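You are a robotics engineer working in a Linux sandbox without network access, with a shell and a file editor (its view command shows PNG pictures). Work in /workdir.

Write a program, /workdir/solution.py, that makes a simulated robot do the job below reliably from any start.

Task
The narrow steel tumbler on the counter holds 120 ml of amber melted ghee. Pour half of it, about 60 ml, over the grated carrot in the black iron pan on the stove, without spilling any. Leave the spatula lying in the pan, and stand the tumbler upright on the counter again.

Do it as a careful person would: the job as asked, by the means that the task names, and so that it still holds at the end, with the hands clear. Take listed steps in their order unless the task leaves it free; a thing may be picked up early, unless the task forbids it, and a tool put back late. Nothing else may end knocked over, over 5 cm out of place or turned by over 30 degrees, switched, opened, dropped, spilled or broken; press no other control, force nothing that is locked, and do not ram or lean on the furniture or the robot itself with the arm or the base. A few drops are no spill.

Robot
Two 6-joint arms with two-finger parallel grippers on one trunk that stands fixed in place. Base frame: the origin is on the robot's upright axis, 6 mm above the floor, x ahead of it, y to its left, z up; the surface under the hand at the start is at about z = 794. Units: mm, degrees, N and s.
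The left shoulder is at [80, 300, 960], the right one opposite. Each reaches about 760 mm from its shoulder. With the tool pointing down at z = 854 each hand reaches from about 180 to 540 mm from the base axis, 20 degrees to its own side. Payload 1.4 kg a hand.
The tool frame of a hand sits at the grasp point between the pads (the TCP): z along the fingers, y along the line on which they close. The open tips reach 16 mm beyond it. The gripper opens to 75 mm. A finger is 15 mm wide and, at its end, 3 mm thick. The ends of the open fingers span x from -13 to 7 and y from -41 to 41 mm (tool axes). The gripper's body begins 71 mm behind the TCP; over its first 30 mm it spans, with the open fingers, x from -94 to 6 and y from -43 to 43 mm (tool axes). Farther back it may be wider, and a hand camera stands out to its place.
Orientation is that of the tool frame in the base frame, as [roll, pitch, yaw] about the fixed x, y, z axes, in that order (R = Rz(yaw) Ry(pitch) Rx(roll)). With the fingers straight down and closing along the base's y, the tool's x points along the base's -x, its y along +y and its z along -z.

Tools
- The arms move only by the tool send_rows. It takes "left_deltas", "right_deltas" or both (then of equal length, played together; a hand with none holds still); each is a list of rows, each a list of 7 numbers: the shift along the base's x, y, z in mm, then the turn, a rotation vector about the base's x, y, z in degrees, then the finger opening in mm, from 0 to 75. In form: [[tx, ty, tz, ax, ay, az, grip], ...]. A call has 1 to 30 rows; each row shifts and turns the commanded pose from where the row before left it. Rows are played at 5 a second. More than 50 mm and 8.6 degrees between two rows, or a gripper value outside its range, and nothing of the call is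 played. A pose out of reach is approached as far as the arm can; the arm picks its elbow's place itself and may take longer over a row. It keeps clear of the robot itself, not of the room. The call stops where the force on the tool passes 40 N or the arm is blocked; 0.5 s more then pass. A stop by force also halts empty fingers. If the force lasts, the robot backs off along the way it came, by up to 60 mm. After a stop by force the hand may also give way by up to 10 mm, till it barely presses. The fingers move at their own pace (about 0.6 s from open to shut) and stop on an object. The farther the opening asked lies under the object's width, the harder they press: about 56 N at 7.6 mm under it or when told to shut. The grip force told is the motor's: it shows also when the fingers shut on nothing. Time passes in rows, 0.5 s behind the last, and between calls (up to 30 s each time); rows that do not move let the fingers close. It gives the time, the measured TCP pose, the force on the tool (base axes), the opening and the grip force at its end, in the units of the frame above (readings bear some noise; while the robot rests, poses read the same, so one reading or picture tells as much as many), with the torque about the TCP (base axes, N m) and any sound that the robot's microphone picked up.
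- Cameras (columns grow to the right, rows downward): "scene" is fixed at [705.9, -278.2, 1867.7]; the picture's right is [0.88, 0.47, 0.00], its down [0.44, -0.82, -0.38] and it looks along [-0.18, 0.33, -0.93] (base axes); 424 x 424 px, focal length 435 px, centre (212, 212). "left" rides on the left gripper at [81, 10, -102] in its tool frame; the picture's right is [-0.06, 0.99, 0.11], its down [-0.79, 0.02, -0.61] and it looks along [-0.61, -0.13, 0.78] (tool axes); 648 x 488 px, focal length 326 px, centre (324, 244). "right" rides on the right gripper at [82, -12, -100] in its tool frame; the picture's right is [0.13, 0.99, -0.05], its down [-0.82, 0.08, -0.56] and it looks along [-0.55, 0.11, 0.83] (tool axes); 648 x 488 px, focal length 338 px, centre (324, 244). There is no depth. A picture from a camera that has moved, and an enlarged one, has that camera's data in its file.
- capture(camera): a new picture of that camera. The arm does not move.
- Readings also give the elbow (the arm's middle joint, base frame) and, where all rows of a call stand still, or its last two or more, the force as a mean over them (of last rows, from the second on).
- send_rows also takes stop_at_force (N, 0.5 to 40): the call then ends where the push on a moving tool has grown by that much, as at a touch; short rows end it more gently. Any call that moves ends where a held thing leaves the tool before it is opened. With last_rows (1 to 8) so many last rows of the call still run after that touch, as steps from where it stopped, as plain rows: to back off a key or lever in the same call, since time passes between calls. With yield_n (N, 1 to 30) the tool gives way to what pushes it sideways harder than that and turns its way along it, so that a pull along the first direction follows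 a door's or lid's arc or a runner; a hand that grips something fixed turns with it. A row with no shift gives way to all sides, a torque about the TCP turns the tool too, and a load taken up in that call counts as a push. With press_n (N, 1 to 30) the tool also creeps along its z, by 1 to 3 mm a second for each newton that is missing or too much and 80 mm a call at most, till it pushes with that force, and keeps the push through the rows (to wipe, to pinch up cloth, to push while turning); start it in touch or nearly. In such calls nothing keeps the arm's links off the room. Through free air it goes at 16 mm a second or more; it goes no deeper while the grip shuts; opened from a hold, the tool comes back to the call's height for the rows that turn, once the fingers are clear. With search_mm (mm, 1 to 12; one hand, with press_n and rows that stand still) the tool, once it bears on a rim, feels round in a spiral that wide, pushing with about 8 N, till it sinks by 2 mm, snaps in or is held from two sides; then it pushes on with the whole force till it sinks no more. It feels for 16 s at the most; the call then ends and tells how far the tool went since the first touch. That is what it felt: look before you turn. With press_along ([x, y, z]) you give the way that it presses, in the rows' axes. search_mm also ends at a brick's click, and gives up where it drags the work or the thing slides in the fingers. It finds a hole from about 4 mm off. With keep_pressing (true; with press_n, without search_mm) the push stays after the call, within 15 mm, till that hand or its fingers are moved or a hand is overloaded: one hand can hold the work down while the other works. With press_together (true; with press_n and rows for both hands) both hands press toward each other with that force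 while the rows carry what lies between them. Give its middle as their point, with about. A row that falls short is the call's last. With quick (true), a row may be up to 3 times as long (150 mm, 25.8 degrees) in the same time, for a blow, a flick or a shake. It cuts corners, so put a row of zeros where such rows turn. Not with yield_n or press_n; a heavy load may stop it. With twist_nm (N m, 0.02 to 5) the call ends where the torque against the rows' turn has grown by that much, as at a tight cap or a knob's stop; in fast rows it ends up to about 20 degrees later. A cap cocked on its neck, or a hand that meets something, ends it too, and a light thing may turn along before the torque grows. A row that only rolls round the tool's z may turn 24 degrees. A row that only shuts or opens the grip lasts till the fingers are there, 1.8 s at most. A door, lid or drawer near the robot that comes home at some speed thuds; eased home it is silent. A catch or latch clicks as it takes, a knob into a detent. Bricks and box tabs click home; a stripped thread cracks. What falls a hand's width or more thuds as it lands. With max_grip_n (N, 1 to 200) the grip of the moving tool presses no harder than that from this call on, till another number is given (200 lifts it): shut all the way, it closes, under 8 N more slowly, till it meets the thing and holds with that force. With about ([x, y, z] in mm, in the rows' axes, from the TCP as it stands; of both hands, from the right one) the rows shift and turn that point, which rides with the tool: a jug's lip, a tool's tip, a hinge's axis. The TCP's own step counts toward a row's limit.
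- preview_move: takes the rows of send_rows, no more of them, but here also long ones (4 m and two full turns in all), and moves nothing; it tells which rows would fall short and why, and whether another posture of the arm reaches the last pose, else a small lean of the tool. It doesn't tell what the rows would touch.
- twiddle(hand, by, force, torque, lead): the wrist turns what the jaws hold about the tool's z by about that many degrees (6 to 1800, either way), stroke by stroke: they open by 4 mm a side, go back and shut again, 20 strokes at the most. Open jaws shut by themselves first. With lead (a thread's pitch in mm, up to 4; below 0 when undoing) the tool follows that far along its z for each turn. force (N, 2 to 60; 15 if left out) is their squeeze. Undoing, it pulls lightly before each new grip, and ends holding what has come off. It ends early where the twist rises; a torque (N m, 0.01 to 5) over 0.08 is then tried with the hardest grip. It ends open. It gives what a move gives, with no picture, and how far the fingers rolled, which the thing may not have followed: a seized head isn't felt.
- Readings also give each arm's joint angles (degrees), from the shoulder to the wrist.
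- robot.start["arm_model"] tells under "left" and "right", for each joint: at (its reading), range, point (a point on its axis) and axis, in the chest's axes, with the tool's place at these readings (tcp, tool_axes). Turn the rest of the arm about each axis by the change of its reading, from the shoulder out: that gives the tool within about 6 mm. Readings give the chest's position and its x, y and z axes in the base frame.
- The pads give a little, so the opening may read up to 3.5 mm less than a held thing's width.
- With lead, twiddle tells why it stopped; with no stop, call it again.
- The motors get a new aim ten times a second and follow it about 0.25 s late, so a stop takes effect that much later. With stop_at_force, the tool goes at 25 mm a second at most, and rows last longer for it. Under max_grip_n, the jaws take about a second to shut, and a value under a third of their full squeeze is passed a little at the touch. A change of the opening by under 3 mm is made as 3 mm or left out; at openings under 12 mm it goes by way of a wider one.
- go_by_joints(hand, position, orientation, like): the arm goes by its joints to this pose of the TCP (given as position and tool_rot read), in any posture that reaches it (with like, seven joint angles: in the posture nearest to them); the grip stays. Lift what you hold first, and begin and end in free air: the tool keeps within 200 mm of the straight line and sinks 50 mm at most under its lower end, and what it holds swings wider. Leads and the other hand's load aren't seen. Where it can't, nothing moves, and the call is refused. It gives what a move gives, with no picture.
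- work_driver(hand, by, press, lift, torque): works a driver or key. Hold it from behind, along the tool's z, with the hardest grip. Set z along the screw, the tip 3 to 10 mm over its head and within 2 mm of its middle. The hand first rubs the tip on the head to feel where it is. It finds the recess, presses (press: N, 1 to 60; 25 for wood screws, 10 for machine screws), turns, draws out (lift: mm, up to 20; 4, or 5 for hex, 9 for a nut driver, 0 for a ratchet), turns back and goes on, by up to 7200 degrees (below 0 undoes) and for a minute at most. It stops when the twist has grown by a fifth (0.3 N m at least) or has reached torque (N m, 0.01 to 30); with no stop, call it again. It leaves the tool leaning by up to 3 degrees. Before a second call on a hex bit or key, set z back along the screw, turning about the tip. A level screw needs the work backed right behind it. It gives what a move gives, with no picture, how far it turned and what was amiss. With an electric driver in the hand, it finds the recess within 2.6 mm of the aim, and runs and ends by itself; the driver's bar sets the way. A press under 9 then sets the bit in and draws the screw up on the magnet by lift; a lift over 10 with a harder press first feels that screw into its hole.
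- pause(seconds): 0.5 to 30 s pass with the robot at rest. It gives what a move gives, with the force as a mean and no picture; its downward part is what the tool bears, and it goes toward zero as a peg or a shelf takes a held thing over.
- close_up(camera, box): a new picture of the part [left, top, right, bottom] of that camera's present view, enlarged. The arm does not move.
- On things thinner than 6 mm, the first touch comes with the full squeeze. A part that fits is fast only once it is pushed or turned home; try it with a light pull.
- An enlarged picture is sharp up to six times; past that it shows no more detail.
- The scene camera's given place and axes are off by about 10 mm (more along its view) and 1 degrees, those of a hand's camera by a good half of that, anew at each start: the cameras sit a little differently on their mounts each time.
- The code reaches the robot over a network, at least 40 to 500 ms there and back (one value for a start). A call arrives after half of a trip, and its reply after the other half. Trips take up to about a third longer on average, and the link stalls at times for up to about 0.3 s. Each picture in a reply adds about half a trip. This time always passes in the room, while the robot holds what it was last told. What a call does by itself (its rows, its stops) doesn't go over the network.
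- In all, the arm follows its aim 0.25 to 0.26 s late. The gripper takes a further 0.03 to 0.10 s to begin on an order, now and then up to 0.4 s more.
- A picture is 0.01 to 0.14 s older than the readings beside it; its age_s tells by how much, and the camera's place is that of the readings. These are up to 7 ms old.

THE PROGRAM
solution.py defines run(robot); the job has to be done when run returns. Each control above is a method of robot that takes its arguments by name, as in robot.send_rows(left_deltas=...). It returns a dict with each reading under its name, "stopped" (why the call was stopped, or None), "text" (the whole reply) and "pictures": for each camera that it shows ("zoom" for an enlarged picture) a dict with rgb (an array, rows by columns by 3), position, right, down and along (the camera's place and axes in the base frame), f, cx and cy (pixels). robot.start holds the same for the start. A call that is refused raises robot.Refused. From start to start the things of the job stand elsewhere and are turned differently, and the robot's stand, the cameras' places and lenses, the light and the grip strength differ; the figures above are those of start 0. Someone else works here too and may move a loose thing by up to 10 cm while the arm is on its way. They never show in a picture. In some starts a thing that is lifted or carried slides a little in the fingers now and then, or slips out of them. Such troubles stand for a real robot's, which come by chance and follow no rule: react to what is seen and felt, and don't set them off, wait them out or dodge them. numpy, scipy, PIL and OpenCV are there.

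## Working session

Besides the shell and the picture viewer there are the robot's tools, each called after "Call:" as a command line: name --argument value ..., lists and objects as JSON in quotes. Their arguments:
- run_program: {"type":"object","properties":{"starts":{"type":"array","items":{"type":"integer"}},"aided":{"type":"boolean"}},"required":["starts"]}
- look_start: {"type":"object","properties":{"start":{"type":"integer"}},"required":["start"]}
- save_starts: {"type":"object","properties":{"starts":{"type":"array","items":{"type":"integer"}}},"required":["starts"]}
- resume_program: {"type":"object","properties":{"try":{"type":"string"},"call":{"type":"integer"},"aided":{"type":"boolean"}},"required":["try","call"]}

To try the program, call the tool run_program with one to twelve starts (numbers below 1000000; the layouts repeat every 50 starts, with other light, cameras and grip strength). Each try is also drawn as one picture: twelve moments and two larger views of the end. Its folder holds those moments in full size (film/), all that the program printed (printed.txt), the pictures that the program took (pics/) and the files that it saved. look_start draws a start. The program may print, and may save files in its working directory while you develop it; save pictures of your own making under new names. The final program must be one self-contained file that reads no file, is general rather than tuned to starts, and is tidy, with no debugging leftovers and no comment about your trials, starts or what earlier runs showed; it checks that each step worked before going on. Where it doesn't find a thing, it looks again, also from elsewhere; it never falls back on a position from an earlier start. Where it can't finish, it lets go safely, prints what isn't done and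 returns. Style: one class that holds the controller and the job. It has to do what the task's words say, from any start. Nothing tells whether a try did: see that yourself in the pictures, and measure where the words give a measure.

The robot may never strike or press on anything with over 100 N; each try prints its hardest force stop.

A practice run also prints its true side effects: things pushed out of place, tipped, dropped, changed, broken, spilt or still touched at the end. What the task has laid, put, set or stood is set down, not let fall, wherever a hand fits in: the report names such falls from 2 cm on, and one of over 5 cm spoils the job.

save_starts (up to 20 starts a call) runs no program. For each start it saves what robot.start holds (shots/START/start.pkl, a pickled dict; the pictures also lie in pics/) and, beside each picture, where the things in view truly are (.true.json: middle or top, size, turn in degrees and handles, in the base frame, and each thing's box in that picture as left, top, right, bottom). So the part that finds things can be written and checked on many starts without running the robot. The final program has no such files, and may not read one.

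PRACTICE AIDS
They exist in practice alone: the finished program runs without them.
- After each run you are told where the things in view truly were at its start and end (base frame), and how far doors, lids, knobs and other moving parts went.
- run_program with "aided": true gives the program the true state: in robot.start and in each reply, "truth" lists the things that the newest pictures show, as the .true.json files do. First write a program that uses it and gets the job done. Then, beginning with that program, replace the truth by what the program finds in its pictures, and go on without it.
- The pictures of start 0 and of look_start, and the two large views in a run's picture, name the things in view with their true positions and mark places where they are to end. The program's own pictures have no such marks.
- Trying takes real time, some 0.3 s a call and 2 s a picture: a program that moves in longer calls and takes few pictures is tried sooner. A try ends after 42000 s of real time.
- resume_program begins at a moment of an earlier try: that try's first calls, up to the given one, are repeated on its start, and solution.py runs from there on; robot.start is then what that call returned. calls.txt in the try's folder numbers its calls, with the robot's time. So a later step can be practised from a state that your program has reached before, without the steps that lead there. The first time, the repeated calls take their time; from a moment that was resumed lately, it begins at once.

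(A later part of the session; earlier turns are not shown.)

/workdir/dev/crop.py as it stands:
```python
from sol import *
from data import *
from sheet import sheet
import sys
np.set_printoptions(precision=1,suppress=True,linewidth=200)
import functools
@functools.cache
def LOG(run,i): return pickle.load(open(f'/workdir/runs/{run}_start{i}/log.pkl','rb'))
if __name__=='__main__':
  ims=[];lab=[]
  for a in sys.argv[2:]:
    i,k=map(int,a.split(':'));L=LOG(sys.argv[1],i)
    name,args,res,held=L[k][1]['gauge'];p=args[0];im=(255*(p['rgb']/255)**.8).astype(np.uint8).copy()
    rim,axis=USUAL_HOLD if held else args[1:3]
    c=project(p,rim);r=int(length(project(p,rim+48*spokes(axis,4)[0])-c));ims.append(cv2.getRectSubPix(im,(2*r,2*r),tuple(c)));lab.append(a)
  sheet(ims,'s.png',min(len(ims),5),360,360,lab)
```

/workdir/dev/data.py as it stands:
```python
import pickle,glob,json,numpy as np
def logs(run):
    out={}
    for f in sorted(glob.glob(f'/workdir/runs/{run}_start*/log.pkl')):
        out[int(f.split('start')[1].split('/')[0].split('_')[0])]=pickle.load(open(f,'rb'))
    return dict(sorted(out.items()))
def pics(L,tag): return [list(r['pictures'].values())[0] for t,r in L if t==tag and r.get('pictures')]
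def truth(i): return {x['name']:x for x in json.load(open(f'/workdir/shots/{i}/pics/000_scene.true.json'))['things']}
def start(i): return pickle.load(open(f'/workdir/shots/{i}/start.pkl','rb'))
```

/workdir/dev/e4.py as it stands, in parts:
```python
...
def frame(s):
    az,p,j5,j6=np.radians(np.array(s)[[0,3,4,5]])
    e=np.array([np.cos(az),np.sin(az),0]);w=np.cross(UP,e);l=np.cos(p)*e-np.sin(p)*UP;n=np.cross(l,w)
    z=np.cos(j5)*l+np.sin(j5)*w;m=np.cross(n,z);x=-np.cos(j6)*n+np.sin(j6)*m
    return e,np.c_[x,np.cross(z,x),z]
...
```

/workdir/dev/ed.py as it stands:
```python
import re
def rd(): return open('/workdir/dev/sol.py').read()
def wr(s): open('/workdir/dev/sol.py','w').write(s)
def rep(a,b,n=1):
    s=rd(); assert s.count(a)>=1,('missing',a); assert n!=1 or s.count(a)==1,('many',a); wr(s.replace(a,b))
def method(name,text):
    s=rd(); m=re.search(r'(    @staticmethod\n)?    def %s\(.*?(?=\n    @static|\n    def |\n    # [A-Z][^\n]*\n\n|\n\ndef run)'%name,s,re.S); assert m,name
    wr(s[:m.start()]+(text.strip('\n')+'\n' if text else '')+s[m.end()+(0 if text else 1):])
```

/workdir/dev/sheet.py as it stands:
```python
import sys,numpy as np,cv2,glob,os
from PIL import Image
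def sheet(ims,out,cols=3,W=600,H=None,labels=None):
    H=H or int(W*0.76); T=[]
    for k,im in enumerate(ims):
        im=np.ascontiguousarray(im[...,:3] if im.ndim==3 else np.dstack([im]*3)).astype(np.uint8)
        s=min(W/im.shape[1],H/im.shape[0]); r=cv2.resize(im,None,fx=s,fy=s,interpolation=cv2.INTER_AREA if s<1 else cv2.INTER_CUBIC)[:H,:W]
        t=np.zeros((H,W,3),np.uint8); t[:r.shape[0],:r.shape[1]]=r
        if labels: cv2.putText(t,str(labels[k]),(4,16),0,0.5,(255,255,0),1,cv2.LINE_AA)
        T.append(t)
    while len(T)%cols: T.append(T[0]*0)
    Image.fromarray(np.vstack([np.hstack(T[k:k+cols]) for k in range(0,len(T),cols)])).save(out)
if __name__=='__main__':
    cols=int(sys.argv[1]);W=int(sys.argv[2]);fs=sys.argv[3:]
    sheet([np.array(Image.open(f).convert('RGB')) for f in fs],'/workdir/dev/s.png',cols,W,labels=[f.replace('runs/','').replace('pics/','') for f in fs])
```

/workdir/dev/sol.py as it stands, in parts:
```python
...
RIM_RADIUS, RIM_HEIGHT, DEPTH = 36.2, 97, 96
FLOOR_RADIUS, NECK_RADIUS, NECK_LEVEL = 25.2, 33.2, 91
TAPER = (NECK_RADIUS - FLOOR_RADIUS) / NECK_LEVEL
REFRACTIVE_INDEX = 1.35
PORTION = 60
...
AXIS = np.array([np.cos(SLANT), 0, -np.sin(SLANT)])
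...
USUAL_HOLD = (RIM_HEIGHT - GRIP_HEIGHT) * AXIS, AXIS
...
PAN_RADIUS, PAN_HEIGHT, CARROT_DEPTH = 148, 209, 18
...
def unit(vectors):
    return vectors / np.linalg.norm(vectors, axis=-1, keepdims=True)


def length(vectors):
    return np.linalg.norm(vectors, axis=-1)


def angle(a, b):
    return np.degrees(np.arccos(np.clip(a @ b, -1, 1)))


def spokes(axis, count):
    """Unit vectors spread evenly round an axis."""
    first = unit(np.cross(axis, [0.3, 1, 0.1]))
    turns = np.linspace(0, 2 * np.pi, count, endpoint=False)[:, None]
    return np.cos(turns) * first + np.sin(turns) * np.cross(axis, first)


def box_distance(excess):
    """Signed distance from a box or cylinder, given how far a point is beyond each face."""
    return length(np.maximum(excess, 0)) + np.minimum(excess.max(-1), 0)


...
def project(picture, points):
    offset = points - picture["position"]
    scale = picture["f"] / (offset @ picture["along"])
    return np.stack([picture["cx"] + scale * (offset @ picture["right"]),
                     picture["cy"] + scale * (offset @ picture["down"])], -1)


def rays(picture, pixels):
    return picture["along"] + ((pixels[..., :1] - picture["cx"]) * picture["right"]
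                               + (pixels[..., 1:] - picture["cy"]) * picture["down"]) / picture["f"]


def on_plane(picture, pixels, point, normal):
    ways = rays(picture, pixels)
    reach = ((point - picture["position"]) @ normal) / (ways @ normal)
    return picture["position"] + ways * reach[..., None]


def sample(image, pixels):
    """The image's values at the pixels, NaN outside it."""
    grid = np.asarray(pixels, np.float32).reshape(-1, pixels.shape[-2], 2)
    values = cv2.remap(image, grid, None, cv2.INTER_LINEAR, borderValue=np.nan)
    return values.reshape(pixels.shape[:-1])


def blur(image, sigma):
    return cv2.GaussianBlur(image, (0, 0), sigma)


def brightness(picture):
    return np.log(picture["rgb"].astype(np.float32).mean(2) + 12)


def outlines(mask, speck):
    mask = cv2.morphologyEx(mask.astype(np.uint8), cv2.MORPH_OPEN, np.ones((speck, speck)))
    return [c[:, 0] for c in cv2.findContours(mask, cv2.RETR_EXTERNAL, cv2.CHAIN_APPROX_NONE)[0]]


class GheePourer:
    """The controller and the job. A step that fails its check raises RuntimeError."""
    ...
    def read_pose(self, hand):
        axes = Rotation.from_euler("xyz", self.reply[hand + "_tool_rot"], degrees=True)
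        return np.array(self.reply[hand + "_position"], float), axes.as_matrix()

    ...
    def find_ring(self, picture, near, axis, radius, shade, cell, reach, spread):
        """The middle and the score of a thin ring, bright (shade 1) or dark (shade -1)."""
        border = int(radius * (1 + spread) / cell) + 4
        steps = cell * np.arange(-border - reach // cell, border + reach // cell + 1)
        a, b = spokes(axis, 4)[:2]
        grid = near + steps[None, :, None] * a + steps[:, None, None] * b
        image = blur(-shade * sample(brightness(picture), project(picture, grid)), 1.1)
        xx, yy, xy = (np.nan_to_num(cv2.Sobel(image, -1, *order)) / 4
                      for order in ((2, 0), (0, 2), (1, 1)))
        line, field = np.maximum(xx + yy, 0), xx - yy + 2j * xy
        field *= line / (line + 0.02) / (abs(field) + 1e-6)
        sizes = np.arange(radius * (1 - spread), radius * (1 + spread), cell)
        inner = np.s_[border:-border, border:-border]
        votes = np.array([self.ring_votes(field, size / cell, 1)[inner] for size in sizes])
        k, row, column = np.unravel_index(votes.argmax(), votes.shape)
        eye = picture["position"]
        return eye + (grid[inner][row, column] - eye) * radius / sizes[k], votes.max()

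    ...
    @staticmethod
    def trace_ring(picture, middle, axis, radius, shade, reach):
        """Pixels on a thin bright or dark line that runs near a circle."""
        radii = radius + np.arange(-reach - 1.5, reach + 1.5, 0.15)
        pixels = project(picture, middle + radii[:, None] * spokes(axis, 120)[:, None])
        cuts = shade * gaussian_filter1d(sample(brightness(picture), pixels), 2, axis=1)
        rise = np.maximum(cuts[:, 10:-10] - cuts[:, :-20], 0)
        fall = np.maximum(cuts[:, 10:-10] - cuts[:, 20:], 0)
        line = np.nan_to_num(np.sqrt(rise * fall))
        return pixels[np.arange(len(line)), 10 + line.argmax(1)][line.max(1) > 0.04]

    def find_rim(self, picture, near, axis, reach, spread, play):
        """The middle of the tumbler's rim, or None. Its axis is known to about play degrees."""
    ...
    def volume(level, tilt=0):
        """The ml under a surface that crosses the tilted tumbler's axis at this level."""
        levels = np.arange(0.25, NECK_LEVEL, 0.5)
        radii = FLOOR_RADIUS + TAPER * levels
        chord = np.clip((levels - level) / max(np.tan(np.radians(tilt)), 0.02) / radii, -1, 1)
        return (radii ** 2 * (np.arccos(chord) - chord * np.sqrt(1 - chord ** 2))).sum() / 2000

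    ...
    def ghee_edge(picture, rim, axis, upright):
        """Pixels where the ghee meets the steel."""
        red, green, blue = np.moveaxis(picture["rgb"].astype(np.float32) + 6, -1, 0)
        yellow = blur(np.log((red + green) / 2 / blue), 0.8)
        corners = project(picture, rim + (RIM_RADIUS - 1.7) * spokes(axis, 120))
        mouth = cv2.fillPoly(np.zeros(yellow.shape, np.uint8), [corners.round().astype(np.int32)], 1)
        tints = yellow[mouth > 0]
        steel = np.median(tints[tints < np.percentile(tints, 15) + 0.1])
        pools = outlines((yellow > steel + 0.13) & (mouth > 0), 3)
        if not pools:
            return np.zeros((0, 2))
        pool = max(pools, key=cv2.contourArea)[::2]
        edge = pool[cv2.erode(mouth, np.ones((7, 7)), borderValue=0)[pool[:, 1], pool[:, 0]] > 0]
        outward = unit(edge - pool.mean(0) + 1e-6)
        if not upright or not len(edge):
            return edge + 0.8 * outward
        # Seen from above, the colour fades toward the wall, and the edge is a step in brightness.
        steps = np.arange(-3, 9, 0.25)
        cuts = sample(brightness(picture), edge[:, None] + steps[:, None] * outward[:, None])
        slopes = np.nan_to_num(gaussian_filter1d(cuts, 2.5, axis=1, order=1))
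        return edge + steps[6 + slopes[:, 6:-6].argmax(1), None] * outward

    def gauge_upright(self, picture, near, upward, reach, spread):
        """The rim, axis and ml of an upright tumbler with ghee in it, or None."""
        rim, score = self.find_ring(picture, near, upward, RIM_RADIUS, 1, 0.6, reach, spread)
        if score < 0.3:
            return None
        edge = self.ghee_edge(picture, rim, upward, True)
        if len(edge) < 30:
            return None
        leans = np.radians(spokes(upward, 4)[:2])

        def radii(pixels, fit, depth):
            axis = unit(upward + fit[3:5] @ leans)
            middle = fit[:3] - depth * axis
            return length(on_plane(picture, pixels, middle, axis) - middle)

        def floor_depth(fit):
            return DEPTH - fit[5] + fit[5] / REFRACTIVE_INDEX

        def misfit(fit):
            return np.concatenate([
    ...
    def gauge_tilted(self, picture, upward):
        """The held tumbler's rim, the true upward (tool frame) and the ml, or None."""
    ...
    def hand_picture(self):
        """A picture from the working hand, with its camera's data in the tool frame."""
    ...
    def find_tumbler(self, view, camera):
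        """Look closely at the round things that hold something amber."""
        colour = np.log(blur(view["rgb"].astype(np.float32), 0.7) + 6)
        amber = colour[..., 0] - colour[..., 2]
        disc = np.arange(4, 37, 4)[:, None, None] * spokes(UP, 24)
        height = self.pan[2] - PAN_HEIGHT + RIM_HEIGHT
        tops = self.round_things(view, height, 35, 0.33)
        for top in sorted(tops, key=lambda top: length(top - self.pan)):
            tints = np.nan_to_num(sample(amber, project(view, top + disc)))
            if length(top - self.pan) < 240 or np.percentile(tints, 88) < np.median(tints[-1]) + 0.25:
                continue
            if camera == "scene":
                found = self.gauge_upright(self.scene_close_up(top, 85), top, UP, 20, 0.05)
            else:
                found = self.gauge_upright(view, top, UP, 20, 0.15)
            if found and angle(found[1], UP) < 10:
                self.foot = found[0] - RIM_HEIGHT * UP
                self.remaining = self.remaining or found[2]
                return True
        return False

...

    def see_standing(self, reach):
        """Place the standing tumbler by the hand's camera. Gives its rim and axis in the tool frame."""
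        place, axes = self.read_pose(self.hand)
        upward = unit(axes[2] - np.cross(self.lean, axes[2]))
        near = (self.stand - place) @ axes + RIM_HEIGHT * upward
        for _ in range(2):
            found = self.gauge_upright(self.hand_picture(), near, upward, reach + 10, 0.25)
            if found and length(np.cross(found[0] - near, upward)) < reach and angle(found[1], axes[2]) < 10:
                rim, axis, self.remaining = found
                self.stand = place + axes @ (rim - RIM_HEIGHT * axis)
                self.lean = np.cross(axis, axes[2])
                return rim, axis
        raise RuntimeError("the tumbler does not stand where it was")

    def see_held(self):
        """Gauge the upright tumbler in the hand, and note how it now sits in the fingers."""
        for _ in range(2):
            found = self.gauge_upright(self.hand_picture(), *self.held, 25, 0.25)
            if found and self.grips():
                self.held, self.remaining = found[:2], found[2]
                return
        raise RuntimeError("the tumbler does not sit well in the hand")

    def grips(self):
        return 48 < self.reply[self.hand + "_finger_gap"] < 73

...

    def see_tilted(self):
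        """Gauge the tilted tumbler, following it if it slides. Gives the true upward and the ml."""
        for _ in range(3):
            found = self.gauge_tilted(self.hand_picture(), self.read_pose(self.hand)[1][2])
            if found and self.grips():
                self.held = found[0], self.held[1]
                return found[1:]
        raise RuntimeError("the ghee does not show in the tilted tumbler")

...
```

```bash
cd /workdir/dev; python - <<'E'
from ed import *
rep('''        image = blur(-shade * sample(brightness(picture), project(picture, grid)), 1.1)
        xx, yy, xy = (np.nan_to_num(cv2.Sobel(image, -1, *order)) / 4
''','''        image = blur(shade * sample(brightness(picture), project(picture, grid)), 0.5)
        thin = cv2.morphologyEx(image, cv2.MORPH_TOPHAT, cv2.getStructuringElement(cv2.MORPH_ELLIPSE, (5, 5)))
        xx, yy, xy = (np.nan_to_num(cv2.Sobel(blur(-thin, 1), -1, *order)) / 4
''')
E
cat > t20.py <<'E'
from crop import *
D=pickle.load(open('set.pkl','rb'));s=GheePourer.__new__(GheePourer);ims=[];lab=[]
for d in D:
  if d['lab'] in sys.argv[1:]:
    p=d['pic'];s.held=d['held'];axis=s.held[1];rim=s.find_rim(p,USUAL_HOLD[0]+5*AXIS,axis,15,.25,.1);s.held=rim,axis
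    r=s.gauge_tilted(p,d['args'][0]);im=(255*(p['rgb']/255)**.6).astype(np.uint8).copy()
    red, green, blue = np.moveaxis(p["rgb"].astype(np.float32) + 6, -1, 0);y = blur(np.log((red + green) / 2 / blue), 0.8)
    im2=cv2.applyColorMap(np.clip((y+.15)*400,0,255).astype(np.uint8),cv2.COLORMAP_TURBO)[...,::-1].copy()
    for u,v in s.ghee_edge(p,rim,axis,False)[::2]: im[int(v+.5),int(u+.5)]=(0,255,255)
    c=project(p,rim);R=int(length(project(p,rim+40*spokes(axis,4)[0])-c))
    for m in(im,im2): ims.append(cv2.getRectSubPix(m,(2*R,2*R),tuple(c)))
    lab+=[d['lab'],f"{d['truth']['tilt']} {angle(r[1],axis):.1f} {r[2]:.0f}" if r else 'none']
sheet(ims,'s.png',6,310,310,lab)
E
python t20.py 009:12:35 009:12:39 009:12:97 009:4:73 009:4:207 009:4:270 009:35:48 009:35:124 009:12:177
```

```text
(no output)
```

View /workdir/dev/s.png

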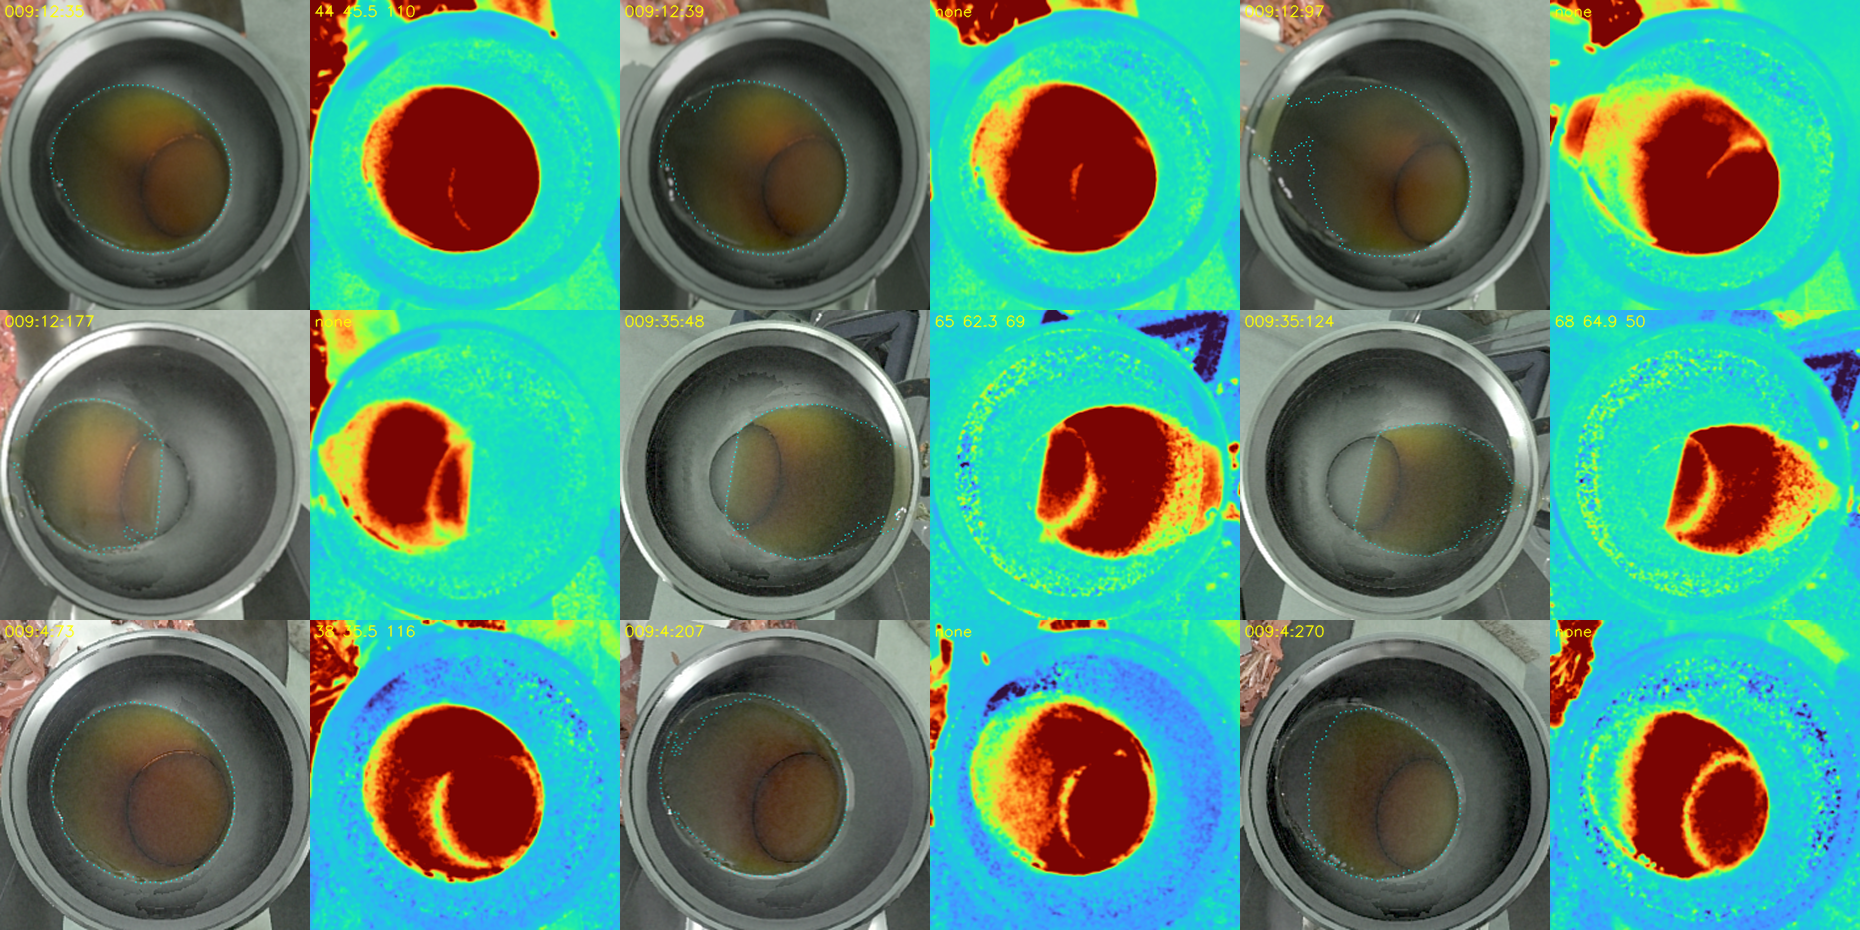

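```bash
cd /workdir/dev; cat > g2.py <<'E'
from crop import *
import sol
class G(GheePourer):
    N=1.4;SEAM=25.2;SHARP=.15
    def __init__(s): pass
    def ghee_edge(self,picture, rim, axis, upright):
        red, green, blue = np.moveaxis(picture["rgb"].astype(np.float32) + 6, -1, 0)
        yellow = blur(np.log((red + green) / 2 / blue), 0.8)
        corners = project(picture, rim + (RIM_RADIUS - 1.7) * spokes(axis, 120))
        mouth = cv2.fillPoly(np.zeros(yellow.shape, np.uint8), [corners.round().astype(np.int32)], 1)
        tints = yellow[mouth > 0]
        steel = np.median(tints[tints < np.percentile(tints, 15) + 0.1])
        pools = outlines((yellow > steel + 0.13) & (mouth > 0), 3)
        if not pools:
            return np.zeros((0, 2))
        pool = max(pools, key=cv2.contourArea)[::2]
        edge = pool[cv2.erode(mouth, np.ones((7, 7)), borderValue=0)[pool[:, 1], pool[:, 0]] > 0]
        outward = unit(edge - pool.mean(0) + 1e-6)
        if not len(edge): return edge
        steps = np.arange(-3, 9, 0.25)
        pixels=edge[:, None] + steps[:, None] * outward[:, None]
        if not upright:
            return (edge + 0.8 * outward)[sample(yellow,pixels)[:,0]>steel+.13+self.SHARP]
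        cuts = sample(brightness(picture), pixels)
        slopes = np.nan_to_num(gaussian_filter1d(cuts, 2.5, axis=1, order=1))
        return edge + steps[6 + slopes[:, 6:-6].argmax(1), None] * outward

    def look_in(self, picture, pixels, rim, axis, upward, level):
        floor = rim - DEPTH * axis
        surface = on_plane(picture, pixels, floor + level * axis, upward) - floor
        ways = unit(rays(picture, pixels))
        bent = (ways - (ways @ upward)[:, None] * upward) / self.N
        bent -= np.sqrt(1 - length(bent) ** 2)[:, None] * upward
        levels = surface @ axis
        ways = np.where(levels[:, None] > 0, bent, ways)
        ashore = np.maximum(length(np.cross(surface, axis)) - FLOOR_RADIUS - TAPER * levels, -levels / 2)
        return ashore, surface - ways * (levels / (ways @ axis))[:, None]

    def floor_seam(self, picture, state, window):
        rim,axis=state[:2]
        lines = cv2.morphologyEx(blur(brightness(picture), 0.6), cv2.MORPH_BLACKHAT, np.ones((5, 5)))
        pixels = np.argwhere(lines > 0.05)[:, ::-1]
        neck=rim-(DEPTH-NECK_LEVEL)*axis
        pixels = pixels[length(on_plane(picture, pixels, neck, axis) - neck) < NECK_RADIUS - 2]
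        ashore, points = self.look_in(picture, pixels, *state)
        near = (abs(length(points) - self.SEAM) < window)&(abs(ashore)>1)
        pixels, points = pixels[near], points[near]
        order = np.argsort(-lines[pixels[:, 1], pixels[:, 0]])
        sectors = (points[order] @ spokes(axis, 90).T).argmax(1)
        return pixels[order[np.unique(sectors, return_index=True)[1]]]

    def gauge(self, picture, near, axis, upward, reach, spread, free=False):
        rim, score = self.find_ring(picture, near, axis, RIM_RADIUS, 1, 0.6, reach, spread)
        edge = self.ghee_edge(picture, rim, axis, angle(axis, upward) < 25)
        if score < 0.15 or len(edge) < 30:
            return None
        leans = np.radians([spokes(axis, 4)[:2], spokes(upward, 4)[:2]])

        def state(fit):
            if free: self.N,self.SEAM=fit[8:10]
            return fit[:3], unit(axis + fit[3:5] @ leans[0]), unit(upward + fit[5:7] @ leans[1]), fit[7]

        def misfit(fit):
            now = state(fit)
            return np.concatenate([
                (length(on_plane(picture, bead, *now[:2]) - fit[:3]) - RIM_RADIUS) / 0.3,
                self.look_in(picture, edge, *now)[0] / 0.3,
                (length(self.look_in(picture, seam, *now)[1]) - self.SEAM) / 0.5,
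                np.tile(fit[3:7],16) / 16])

        fit, seam = np.array([*rim, 0, 0, 0, 0, DEPTH / 2]+[self.N,self.SEAM]*free), np.zeros((0, 2))
        for window in (6, 3, 1.5, 1.5):
            bead = self.trace_ring(picture, *state(fit)[:2], RIM_RADIUS, 1, min(window,2))
            result = least_squares(misfit, fit, loss="cauchy" if len(seam) else "soft_l1")
            fit = result.x
            self.dbg=bead,edge,seam,result.fun,score,fit
            seam = self.floor_seam(picture, state(fit), window)
        rim, axis, upward, level = state(fit)
        return rim, axis, upward, self.volume(level, angle(axis, upward))
def go(s,d,**k):
    if d['kind']=='tilted': return s.gauge(d['pic'],USUAL_HOLD[0]+5*AXIS,d['held'][1],d['args'][0],15,.25,**k)
    if d['kind']=='held': return s.gauge(d['pic'],USUAL_HOLD[0]+5*AXIS,d['held'][1],d['pose'][1][2],15,.25,**k)
    a=d['args'];return s.gauge(d['pic'],a[0],a[1],a[1],*a[2:],**k)
def draw(s,d,r):
    p=d['pic'];c=project(p,r[0]);R=int(length(project(p,r[0]+40*spokes(r[1],8))-c).max());k=310/(2*R)
    im=cv2.warpAffine((255*(p['rgb']/255)**.6).astype(np.uint8),np.array([[k,0,155-k*c[0]],[0,k,155-k*c[1]]]),(310,310))
    for P,col in zip(s.dbg[:3],((255,0,0),(0,255,255),(0,0,255))):
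        for u,v in (P-c)*k+155: cv2.circle(im,(int(u+.5),int(v+.5)),1 if col[1]==0 else 0,col,-1)
    return im
if __name__=='__main__':
  D=pickle.load(open('set.pkl','rb'));s=G();ims=[];lab=[]
  for d in D:
    if d['lab'] in sys.argv[1:]:
        s.N,s.SEAM=G.N,G.SEAM
        r=go(s,d,free=True);ims.append(draw(s,d,r));lab.append(f"{d['lab']} {d['truth']['tilt']} {angle(r[1],r[2]):.1f} {r[3]:.0f}");print(lab[-1],s.dbg[5][3:7],'%.2f %.1f'%(s.N,s.SEAM),'%.2f'%np.mean(abs(s.dbg[3])<1.7))
  sheet(ims,'s.png',6,310,310,lab)
E
time python g2.py 009:12:35 009:12:39 009:12:97 009:4:73 009:4:207 009:4:270 009:35:48 009:35:124 009:12:177 008:10:51 008:10:35 008:3:231
```

```text
008:10:35 52 49.5 119 [-0.  -0.  -2.  -1.8] 1.31 23.1 0.96
008:10:51 67 65.8 60 [-0.  -0.  -1.8 -0.2] 1.37 24.8 0.93
008:3:231 67 65.2 62 [-0.1  0.7 -6.5 -2.1] 1.38 25.8 0.91
009:12:35 44 39.0 115 [-0.4 -2.  -4.   1.2] 1.39 22.6 0.87
009:12:39 49 46.5 117 [-0.4 -1.8 -5.  -0.4] 1.31 22.7 0.83
009:12:97 56 57.2 108 [-0.1  0.4 -6.  -3.2] 1.29 23.5 0.76
009:12:177 65 64.0 64 [-0.8 -1.2  0.8  1.8] 1.35 24.2 0.89
009:35:48 65 63.3 77 [-1.7  1.1 -3.9 -0.7] 1.35 24.1 0.90
009:35:124 68 66.8 51 [-1.8 -0.3 -4.2  0.1] 1.32 23.9 0.93
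009:4:73 38 35.0 117 [ 0.  -0.2  0.2  7.4] 1.35 23.9 0.90
009:4:207 49 37.9 113 [-0.3 -1.7  4.2 12.9] 1.51 22.1 0.85
009:4:270 57 53.5 81 [ 0.3 -0.2 -1.   8.3] 1.38 23.5 0.80/workdir/dev/g2.py:33: RuntimeWarning: invalid value encountered in sqrt
  bent -= np.sqrt(1 - length(bent) ** 2)[:, None] * upward

real	0m5.746s
user	0m5.614s
sys	0m0.320s
```

View /workdir/dev/s.png

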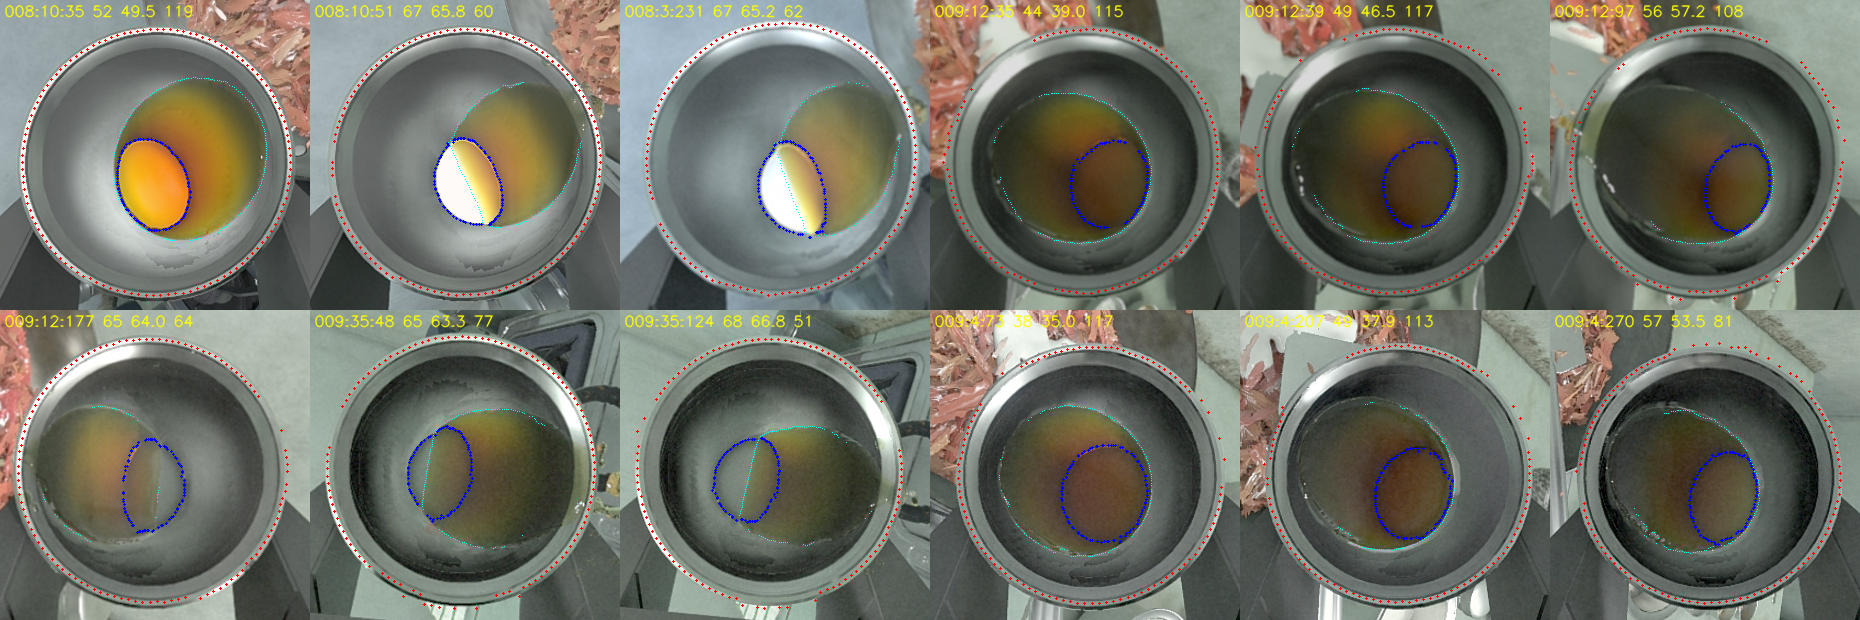

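```bash
cd /workdir/dev; cat > t21.py <<'E'
from g2 import *
from multiprocessing import Pool
import itertools
D=[d for d in pickle.load(open('set.pkl','rb')) if d['kind']!='over'];s=G();s.N,s.SEAM=float(sys.argv[1]),float(sys.argv[2])
def f(j):
    r=go(s,D[j]);return r and (*r,np.mean(abs(s.dbg[3])<1.7),s.dbg[4])
R=Pool(2).map(f,range(len(D)))
for key,g in itertools.groupby(zip(D,R),lambda x:x[0]['lab'].rsplit(':',1)[0]):
    print(key,' '.join(d['kind'][:2].replace('st','').replace('ti','T').replace('he','H')+('X' if not r else f"{r[3]:.0f}"+(f"({d['truth']['tilt']}{angle(r[1],r[2])-d['truth']['tilt']:+.0f})" if d['kind']=='tilted' else '')+(f'!{r[4]:.2f}' if r[4]<.7 else '')+(f'?{r[5]:.2f}' if r[5]<.22 else '')) for d,r in g))
E
time OMP_NUM_THREADS=1 python t21.py 1.35 24.4
```

```text
008:10 sc110 119 119 119 117 118 H118 H118 T121(39+1) T120(42-2) T119(52-2) T115(56-2) T105(61-3) T87(64-1) T75(66-1) T69(67-1) T64(67-1) T61(67-1) T59(67-1) H63 62 sc55
008:3 sc108 118 117 118 118 119 H119 H119 H119 119 sc107 118 119 118 118 117 117 H117 H116 T121(41-3) H117 T120(40-3) H117 T120(40-3) H117 T119(39-2) H122 117 sc106 120 119 118 117 117 117 H117 H116 T121(43-3) H117 T120(38-3) H117 T119(41-3) H117 T119(40-2) H117 115 sc101 112 112 112 115 114 115 H117 H118 T120(41-3) T121(45-3) T120(50-3) T119(54-3) T111(59-3) T88(63-1) T73(66-1) T64(67-1) T59(67-1) H64 64 sc55
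009:1 sc112 119 119 118 118 118 118 119 120 120 H119 H120 H119 118 sc111 120 119 118 118 118 118 120 H119 H119 117 sc110 121 119 119 118 118 118 120 120 120 H120 H120 H119 119 sc112 120 119 119 117 118 120 120 H120 H120 H120 120 sc112 sc112 sc111 sc112 sc112
009:12 sc107 118 118 118 116 118 H118 H118 T117(36-2) T116(44-2) T118(49-2) T117(49-2) T118(49-2) H116 116 sc105 115 115 113 116 H115 H116 T115(40-2) T114(49-2) T114(49-2) T114(49-2) T108(56-0) T108(56-0) T107(56-1) H88 88 sc79 87 87 87 87 89 H89 H88 T90(42-2) T91(47-3) T91(52-2) T88(56-2) T84(61-1) T80(62-1) T75(65-1) T70(65-1) T67(65-1) T66(65-1) T65(65-1) T65(65-1) T65(65-1) T65(65-1) TX TX TX H64 64 sc55
009:16 sc111 117 118 118 118 H118 H119 T121(37-3) T121(45-3) T121(50-3) T121(53-3) T115(58-3) T92(63-1) T79(66-2) T68(67-2) T64(67-2) T82(67-44)!0.67 H61 61 sc55
009:3 sc108 118 118 118 117 119 H119 H119 H119 119 sc108 119 106 119 117 117 117 H117 H117 T120(38-3) T121(41-3) T119(47-3) T119(51-3) T118(55-2) T103(60-3) T83(63-1) T72(65-0) T67(65-0) T64(65-0) T63(65-1) T62(66-1) H66 66 sc58 73 66 66 66 66 66 H65 H65 65 sc58
009:35 sc102 119 120 120 119 119 H119 H120 T120(37-4) T120(43-2) T119(48-3) T118(53-2) T114(56-2) T92(61-1) T77(65-2) T74(65-1) T72(65-2) H77 77 sc74 77 75 76 77 76 H76 H76 T78(49-3) T72(58-1) T71(60-1) T70(64-1) T68(67-25)!0.60 T60(67-1) T57(67-1) T63(67-29)!0.59 T54(67-1) T53(68-1) T63(68-33)!0.58 T51(68-1) H66 57 sc53
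009:4 sc107 118 118 117 119 119 H119 H119 H119 114 sc108 117 118 118 117 119 H119 H119 T117(38-2) T117(38-2) T117(38-2) H118 116 sc110 117 118 118 118 117 117 118 118 119 H119 H119 T116(39-3) T116(39-3) T116(39-3) H118 H118 118 sc111 117 118 118 117 118 119 119 H119 H119 T116(38-2) T115(49-2) T117(49-2) T117(49-2) H96 92 sc89 94 96 96 95 96 H96 H96 T93(45-1) T85(57-2) T84(57-2) T86(57-2) H64 64 sc58
real	0m59.789s
user	1m55.906s
sys	0m1.344s
```

```bash
cd /workdir/dev; python - <<'E'
s=open('g2.py').read()
s=s.replace("np.tile(fit[3:7],16) / 16])","fit[3:7] / 2])")
s=s.replace("""        fit, seam = np.array([*rim, 0, 0, 0, 0, DEPTH / 2]""","""        level = min(range(-30, 90, 3), key=lambda level: np.median(abs(self.look_in(picture, edge, rim, axis, upward, level)[0])))
        fit, seam = np.array([*rim, 0, 0, 0, 0, level]""")
open('g2.py','w').write(s)
s=open('t21.py').read()
s=s.replace("float(sys.argv[2])","float(sys.argv[2]);s.SHARP=float(sys.argv[3]);D=[d for d in D if d['kind']=='tilted' and d['lab']>'009']")
open('t22.py','w').write(s)
E
export OMP_NUM_THREADS=1; python t22.py 1.35 24.4 -1; echo; python t22.py 1.35 24.4 .07; python g2.py 009:12:181 009:12:185 009:35:134 009:35:113 009:35:126 009:16:49 2>/dev/null
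```

```text
009:12 T117(36-2) T116(44-2) T118(49-2) T117(49-2) T118(49-2) T115(40-2) T113(49-2) T113(49-2) T113(49-2) T92(56+0)!0.47 T91(56-0)!0.46 T96(56-1)!0.48 T90(42-2) T91(47-3) T91(52-2) T88(56-2) T84(61-1) T81(62-1) T74(65-1) T70(65-1) T66(65-1) T65(65-1) T63(65-1)!0.68 T64(65-1) T64(65-1) T64(65-1) T61(66-1) T60(66-1) T58(66-1)
009:16 T121(37-3) T121(45-3) T121(50-3) T121(53-3) T115(58-3) T92(63-1) T79(66-2) T68(67-2) T64(67-2) T60(67-1)
009:3 T120(38-3) T121(41-3) T119(47-3) T119(51-3) T118(55-2) T103(60-3) T83(63-1) T72(65-0) T67(65-0) T64(65-0) T63(65-0) T62(66-1)
009:35 T120(37-4) T120(43-2) T119(48-3) T118(53-2) T114(56-2) T92(61-1) T76(65-2) T72(65-2) T70(65-2) T78(49-3) T72(58-1) T71(60-1) T69(64-1) T60(67-2) T59(67-2) T56(67-2) T54(67-2) T53(67-2) T52(68-2) T51(68-2) T50(68-1)
009:4 T116(38-2) T117(38-2) T117(38-3) T116(39-3) T116(39-3) T115(39-3) T115(38-2) T115(49-2)!0.70 T114(49-2)!0.65 T115(49-2)!0.67 T92(45-1) T87(57-24)!0.53 T82(57-13)!0.51 T83(57-17)!0.51

009:12 T117(36-2) T116(44-2) T118(49-2) T117(49-2) T118(49-2) T115(40-2) T114(49-2) T113(49-2) T114(49-2) T108(56-0)!0.69 T108(56-0)!0.69 T107(56-0)!0.66 T90(42-2) T91(47-3) T91(52-2) T88(56-2) T84(61-1) T81(62-1) T75(65-1) T70(65-1) T66(65-1) T65(65-1) T64(65-1) T64(65-1) T64(65-1) T64(65-1) T61(66-1) T60(66-1) T59(66-1)
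009:16 T121(37-3) T121(45-3) T121(50-3) T121(53-3) T115(58-3) T92(63-1) T78(66-2) T68(67-2) T64(67-2) T60(67-1)
009:3 T120(38-3) T121(41-3) T119(47-3) T119(51-3) T118(55-2) T103(60-3) T83(63-1) T72(65-0) T67(65-0) T64(65-0) T63(65-0) T62(66-1)
009:35 T120(37-4) T120(43-2) T119(48-3) T118(53-2) T114(56-2) T92(61-1) T77(65-2) T73(65-2) T71(65-2) T78(49-3) T72(58-1) T71(60-1) T70(64-1) T60(67-2) T59(67-2) T56(67-1) T54(67-2) T53(67-2) T52(68-2) T51(68-2) T50(68-1)
009:4 T116(38-2) T117(38-2) T117(38-3) T116(39-3) T116(39-3) T115(39-3) T115(38-2) T116(49-2) T116(49-2) T116(49-2) T93(45-1) T84(57-2)!0.64 T84(57-15)!0.53 T85(57-2)!0.62
```

```bash
cd /workdir/dev; sed -i 's/N=1.4;SEAM=25.2;SHARP=.15/N=1.35;SEAM=24.4;SHARP=.1/; s/r=go(s,d,free=True)/r=go(s,d)/' g2.py; python - <<'E'
import pickle
D=pickle.load(open('set.pkl','rb'))
print([d['lab'] for d in D if d['lab'].startswith('009:3:') and d['kind']=='stand'])
print([d['lab'] for d in D if d['lab'].startswith('008:3:') and d['kind']=='stand'][-8:])
E
python g2.py 009:35:134 009:3:55 009:3:132 009:3:108 008:3:99 008:3:195
```

```text
['009:3:12', '009:3:14', '009:3:16', '009:3:18', '009:3:20', '009:3:40', '009:3:53', '009:3:55', '009:3:57', '009:3:59', '009:3:61', '009:3:63', '009:3:119', '009:3:132', '009:3:134', '009:3:136', '009:3:138', '009:3:140', '009:3:142', '009:3:158']
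['008:3:181', '008:3:193', '008:3:195', '008:3:197', '008:3:199', '008:3:201', '008:3:203', '008:3:249']
008:3:99 8 6.9 122 [-9.3  6.9 -5.7  1.7] 1.35 24.4 0.73
008:3:195 1 4.1 112 [-1.4 -0.8 -5.3  0.2] 1.35 24.4 0.81
009:3:55 0 8.2 105 [-1.6  0.2 -6.6  6.8] 1.35 24.4 0.80
009:3:108 3 2.4 66 [-3.2  1.4 -4.5 -4.7] 1.35 24.4 0.92
009:3:132 0 8.9 73 [-1.4 -4.  -8.7 -9.5] 1.35 24.4 0.69
009:35:134 3 1.3 66 [-1.2  2.1 -0.2 -1.4] 1.35 24.4 0.77
```

View /workdir/dev/s.png

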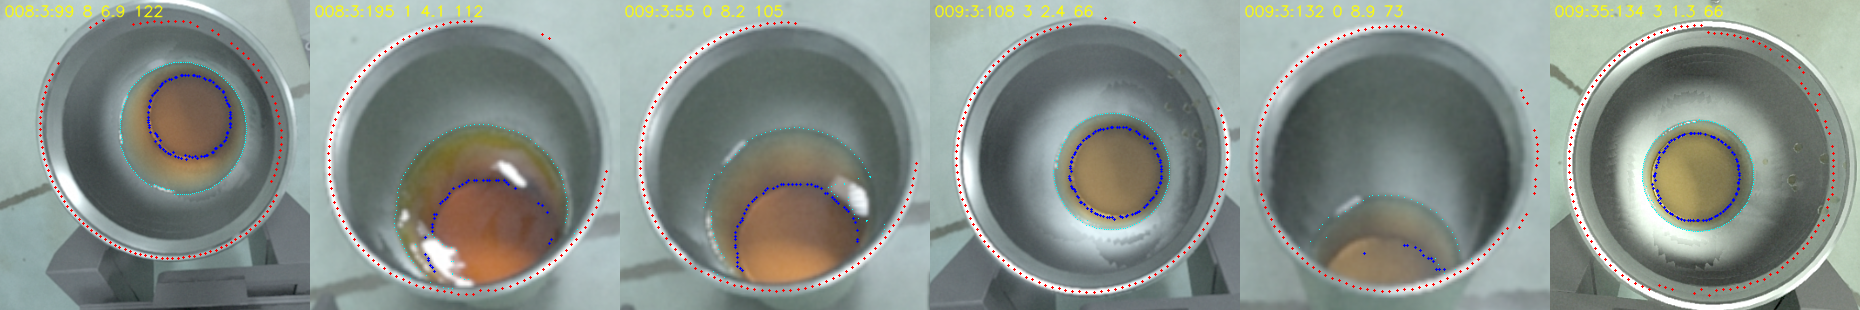

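```bash
cd /workdir/dev; cat > e7.py <<'E'
from ed import *
method('gauge_tilted','')
rep('''        if not upright or not len(edge):
            return edge + 0.8 * outward
        # Seen from above, the colour fades toward the wall, and the edge is a step in brightness.
''','''        if len(edge) < 30:
            return edge
        if not upright:
            return (edge + 0.8 * outward)[sample(yellow, edge - 3 * outward) > steel + 0.23]
        # Seen from above, the colour fades toward the wall, and the edge is a step in brightness.
''')
method('gauge_upright','''
    @staticmethod
    def look_in(picture, pixels, rim, axis, upward, level):
        """Follow rays into the tumbler: how far outside the pool they meet the ghee's level,
        and where on the floor, from its middle, they end."""
        floor = rim - DEPTH * axis
        surface = on_plane(picture, pixels, floor + level * axis, upward) - floor
        levels = surface @ axis
        ashore = np.maximum(length(np.cross(surface, axis)) - FLOOR_RADIUS - TAPER * levels, -levels / 2)
        ways = unit(rays(picture, pixels))
        bent = (ways - (ways @ upward)[:, None] * upward) / REFRACTIVE_INDEX
        bent -= np.sqrt(1 - length(bent) ** 2)[:, None] * upward
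        ways = np.where(levels[:, None] > 0, bent, ways)
        return ashore, surface - ways * (levels / (ways @ axis))[:, None]

    def floor_seam(self, picture, state, reach):
        """Pixels on the dark line round the tumbler's floor."""
        rim, axis = state[:2]
        neck = rim - (DEPTH - NECK_LEVEL) * axis
        lines = cv2.morphologyEx(blur(brightness(picture), 0.6), cv2.MORPH_BLACKHAT, np.ones((5, 5)))
        pixels = np.argwhere(lines > 0.05)[np.argsort(-lines[lines > 0.05]), ::-1]
        pixels = pixels[length(on_plane(picture, pixels, neck, axis) - neck) < NECK_RADIUS - 2]
        ashore, points = self.look_in(picture, pixels, *state)
        near = (abs(length(points) - SEAM_RADIUS) < reach) & (abs(ashore) > 1)
        sectors = (points[near] @ spokes(axis, 90).T).argmax(1)
        return pixels[near][np.unique(sectors, return_index=True)[1]]

    def gauge(self, picture, near, axis, reach, spread, upward=None):
        """The tumbler's rim and axis, the true upward and the ml in it, or None.

        The arguments are first guesses. Without upward, the tumbler stands.
        """
        rim, score = self.find_ring(picture, near, axis, RIM_RADIUS, 1, 0.6, reach, spread)
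        if score < 0.15:
            return None
        edge = self.ghee_edge(picture, rim, axis, upward is None or angle(axis, upward) < 25)
        if len(edge) < 30:
            return None

        def state(fit):
            along = tipped(axis, fit[3:5])
            return fit[:3], along, along if upward is None else tipped(upward, fit[5:7]), fit[7]

        def misfit(fit):
            now = state(fit)
            return np.concatenate([
                (length(on_plane(picture, bead, *now[:2]) - now[0]) - RIM_RADIUS) / 0.3,
                self.look_in(picture, edge, *now)[0] / 0.3,
                (length(self.look_in(picture, seam, *now)[1]) - SEAM_RADIUS) / 0.5, fit[3:7] / 2])

        fit = min((np.array([*rim, 0, 0, 0, 0, level]) for level in range(-30, 90, 3)),
                  key=lambda fit: np.median(abs(self.look_in(picture, edge, *state(fit))[0])))
        seam = edge[:0]
        for window in (6, 3, 1.5, 1.5):
            bead = self.trace_ring(picture, *state(fit)[:2], RIM_RADIUS, 1, 0.15, min(window, 2.5))
            result = least_squares(misfit, fit, loss="cauchy" if len(seam) else "soft_l1", ftol=1e-4)
            fit = result.x
            seam = self.floor_seam(picture, state(fit), window)
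        if np.mean(abs(result.fun) < 1.7) < 0.58 or length(fit[5:7]) > 14:
            return None
        rim, along, normal, level = state(fit)
        return rim, along, normal, self.volume(level, angle(along, normal))
''')
rep('''def box_distance(''','''def tipped(axis, angles):
    """An axis tipped by two small angles at right angles to each other."""
    return unit(axis + np.radians(angles) @ spokes(axis, 4)[:2])


def box_distance(''')
rep('REFRACTIVE_INDEX = 1.35','SEAM_RADIUS, REFRACTIVE_INDEX = 24.4, 1.35')
rep('def trace_ring(picture, middle, axis, radius, shade, reach):','def trace_ring(picture, middle, axis, radius, shade, step, reach):')
rep('np.arange(-reach - 1.5, reach + 1.5, 0.15)','np.arange(-reach - 10 * step, reach + 10 * step, step)')
method('find_rim','')
rep('self.gauge_upright(self.scene','self.gauge(self.scene'); rep('self.gauge_upright(view','self.gauge(view')
rep('self.remaining or found[2]','self.remaining or found[3]')
method('see_standing','''
    def upward(self):
        """The true upward in the working hand's tool frame."""
        read = self.read_pose(self.hand)[1][2]
        return unit(read - np.cross(self.lean, read))

    def see_standing(self, reach):
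        """Place the standing tumbler by the hand's camera. Gives its rim and axis in the tool frame."""
        place, axes = self.read_pose(self.hand)
        upward = self.upward()
        near = (self.stand - place) @ axes + RIM_HEIGHT * upward
        for _ in range(2):
            found = self.gauge(self.hand_picture(), near, upward, reach + 10, 0.3)
            if found and length(np.cross(found[0] - near, upward)) < reach and angle(found[1], axes[2]) < 11:
                rim, axis = found[:2]
                self.stand = place + axes @ (rim - RIM_HEIGHT * axis)
                self.lean = np.cross(axis, axes[2])
                return rim, axis
        raise RuntimeError("the tumbler does not stand where it was")
''')
method('see_held','''
    def see_held(self):
        """Note how the tumbler now sits in the fingers. Gives the true upward and the ml."""
        for _ in range(3):
            found = self.gauge(self.hand_picture(), *self.held, 20, 0.45, self.upward())
            if found and self.grips():
                self.held = found[:2]
                return found[2:]
        raise RuntimeError("the tumbler with the ghee does not show in the hand")
''')
method('see_tilted','')
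E
python e7.py; cat > t23.py <<'E'
from crop import *
D=pickle.load(open('set.pkl','rb'));s=GheePourer.__new__(GheePourer);ims=[];lab=[];rs=np.random.default_rng(0)
for d in D:
  if d['lab'] in '008:10:29 008:10:35 009:12:31 009:12:150 009:12:159 009:4:73 009:4:207 009:35:31 009:35:102 009:35:42 009:16:29 009:3:74'.split():
    p=d['pic'];place,axes=d['pose'];i=int(d['lab'].split(':')[1]);T=truth(i)['kadai pan']
    rim,axis,up,ml=s.gauge(p,*USUAL_HOLD,20,.45,axes[2])
    pan=np.array([*T['centre'][:2],truth(i)['steel tumbler']['foot_top_z'][0]+PAN_HEIGHT])
    shift=place+axes@(rim-48*axis)-d['truth']['centre']
    near=(pan+[0,0,15]-place)@axes
    c,sc=s.find_ring(p,near,up,PAN_RADIUS,-1,1.5,60,.25);c0=c
    fit=np.array([*c,0,0])
    def misfit(fit): return np.append((length(on_plane(p,line,fit[:3],tipped(up,fit[3:]))-fit[:3])-PAN_RADIUS)/.7,fit[3:]/1)
    for w in(8,4,2):
        line=s.trace_ring(p,fit[:3],tipped(up,fit[3:]),PAN_RADIUS,-1,.3,w);r=least_squares(misfit,fit,loss='cauchy');fit=r.x
    lean=np.cross(up,axes[2]);f=lambda c:axes@((c-rim+48*axis)+np.cross(lean,c-rim+48*axis))+d['truth']['centre']-pan
    n=tipped(up,fit[3:]);n=axes@(n+np.cross(lean,n))
    print(d['lab'],'%.2f'%sc,'shift',shift,'err0',f(c0),'err',f(fit[:3]),np.degrees(n[:2]),(abs(r.fun)<1.5).sum())
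    im=(255*(p['rgb']/255)**.7).astype(np.uint8).copy()
    for (u,v),e in zip(line,r.fun): cv2.circle(im,(int(u+.5),int(v+.5)),2,(0,255,255) if abs(e)<1.5 else (255,0,0),-1)
    ims.append(im[:360]);lab.append(d['lab'])
sheet(ims,'s.png',4,470,261,lab)
E
python t23.py
```

```text
008:10:29 0.10 shift [-4.9  1.7 10.6] err0 [-15.3  40.4 -15.3] err [-15.3  40.7 -15.2] [ 0.8 -0.5] 30
008:10:35 0.05 shift [-3.8 -2.3 10.4] err0 [ 83.  -64.4 -65.7] err [ 53.  -79.8 -29.2] [ 5.6 -4.4] 19
009:12:31 0.22 shift [ 6.7 -2.8  4.1] err0 [-49.7 -69.1 -65.3] err [-51.3 -71.3 -70.8] [-1.3  2.2] 45
009:12:150 0.20 shift [-4.1 -0.7  7.6] err0 [  6.3   7.  -28.4] err [  6.7   7.1 -27.8] [0.5 0.1] 51
009:12:159 0.07 shift [-3.7  0.3  8. ] err0 [136.8 -49.1 -53.6] err [137.7 -49.  -53.4] [-0.9 -0.6] 23
009:16:29 0.08 shift [ 1.6 -1.6  6.7] err0 [ 13.6 -28.3 -62.8] err [ 11.1 -30.  -55.1] [2.4 0.9] 20
009:3:74 0.09 shift [-2.5  2.3 27.7] err0 [-20.6  56.5 -56.1] err [-21.1  58.8 -53.8] [1.3 0.9] 29
009:35:31 0.10 shift [-3.6  2.7 11.4] err0 [-66.3  38.7  17. ] err [-66.5  43.8  18.2] [-0.5  3.4] 42
009:35:42 0.08 shift [-3.8 -1.5 14.2] err0 [ -4.  -15.3  -6.9] err [ -2.9 -23.8  10.8] [4.9 1.8] 30
009:35:102 0.08 shift [-4.6 -1.3 12.4] err0 [-14.4 -30.4   4.8] err [-17.1 -46.5  22.6] [ 5.5 -1.7] 23
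009:4:73 0.10 shift [-8.8 -5.1 31.7] err0 [-4.1 -9.6  1.6] err [ -4.  -10.4   3.1] [-0.3 -0.9] 32
009:4:207 0.04 shift [ 6.1  5.6 34.3] err0 [ -1.5 -13.6   0.1] err [-1.2 -9.8  0.2] [0.2 1.1] 28
```

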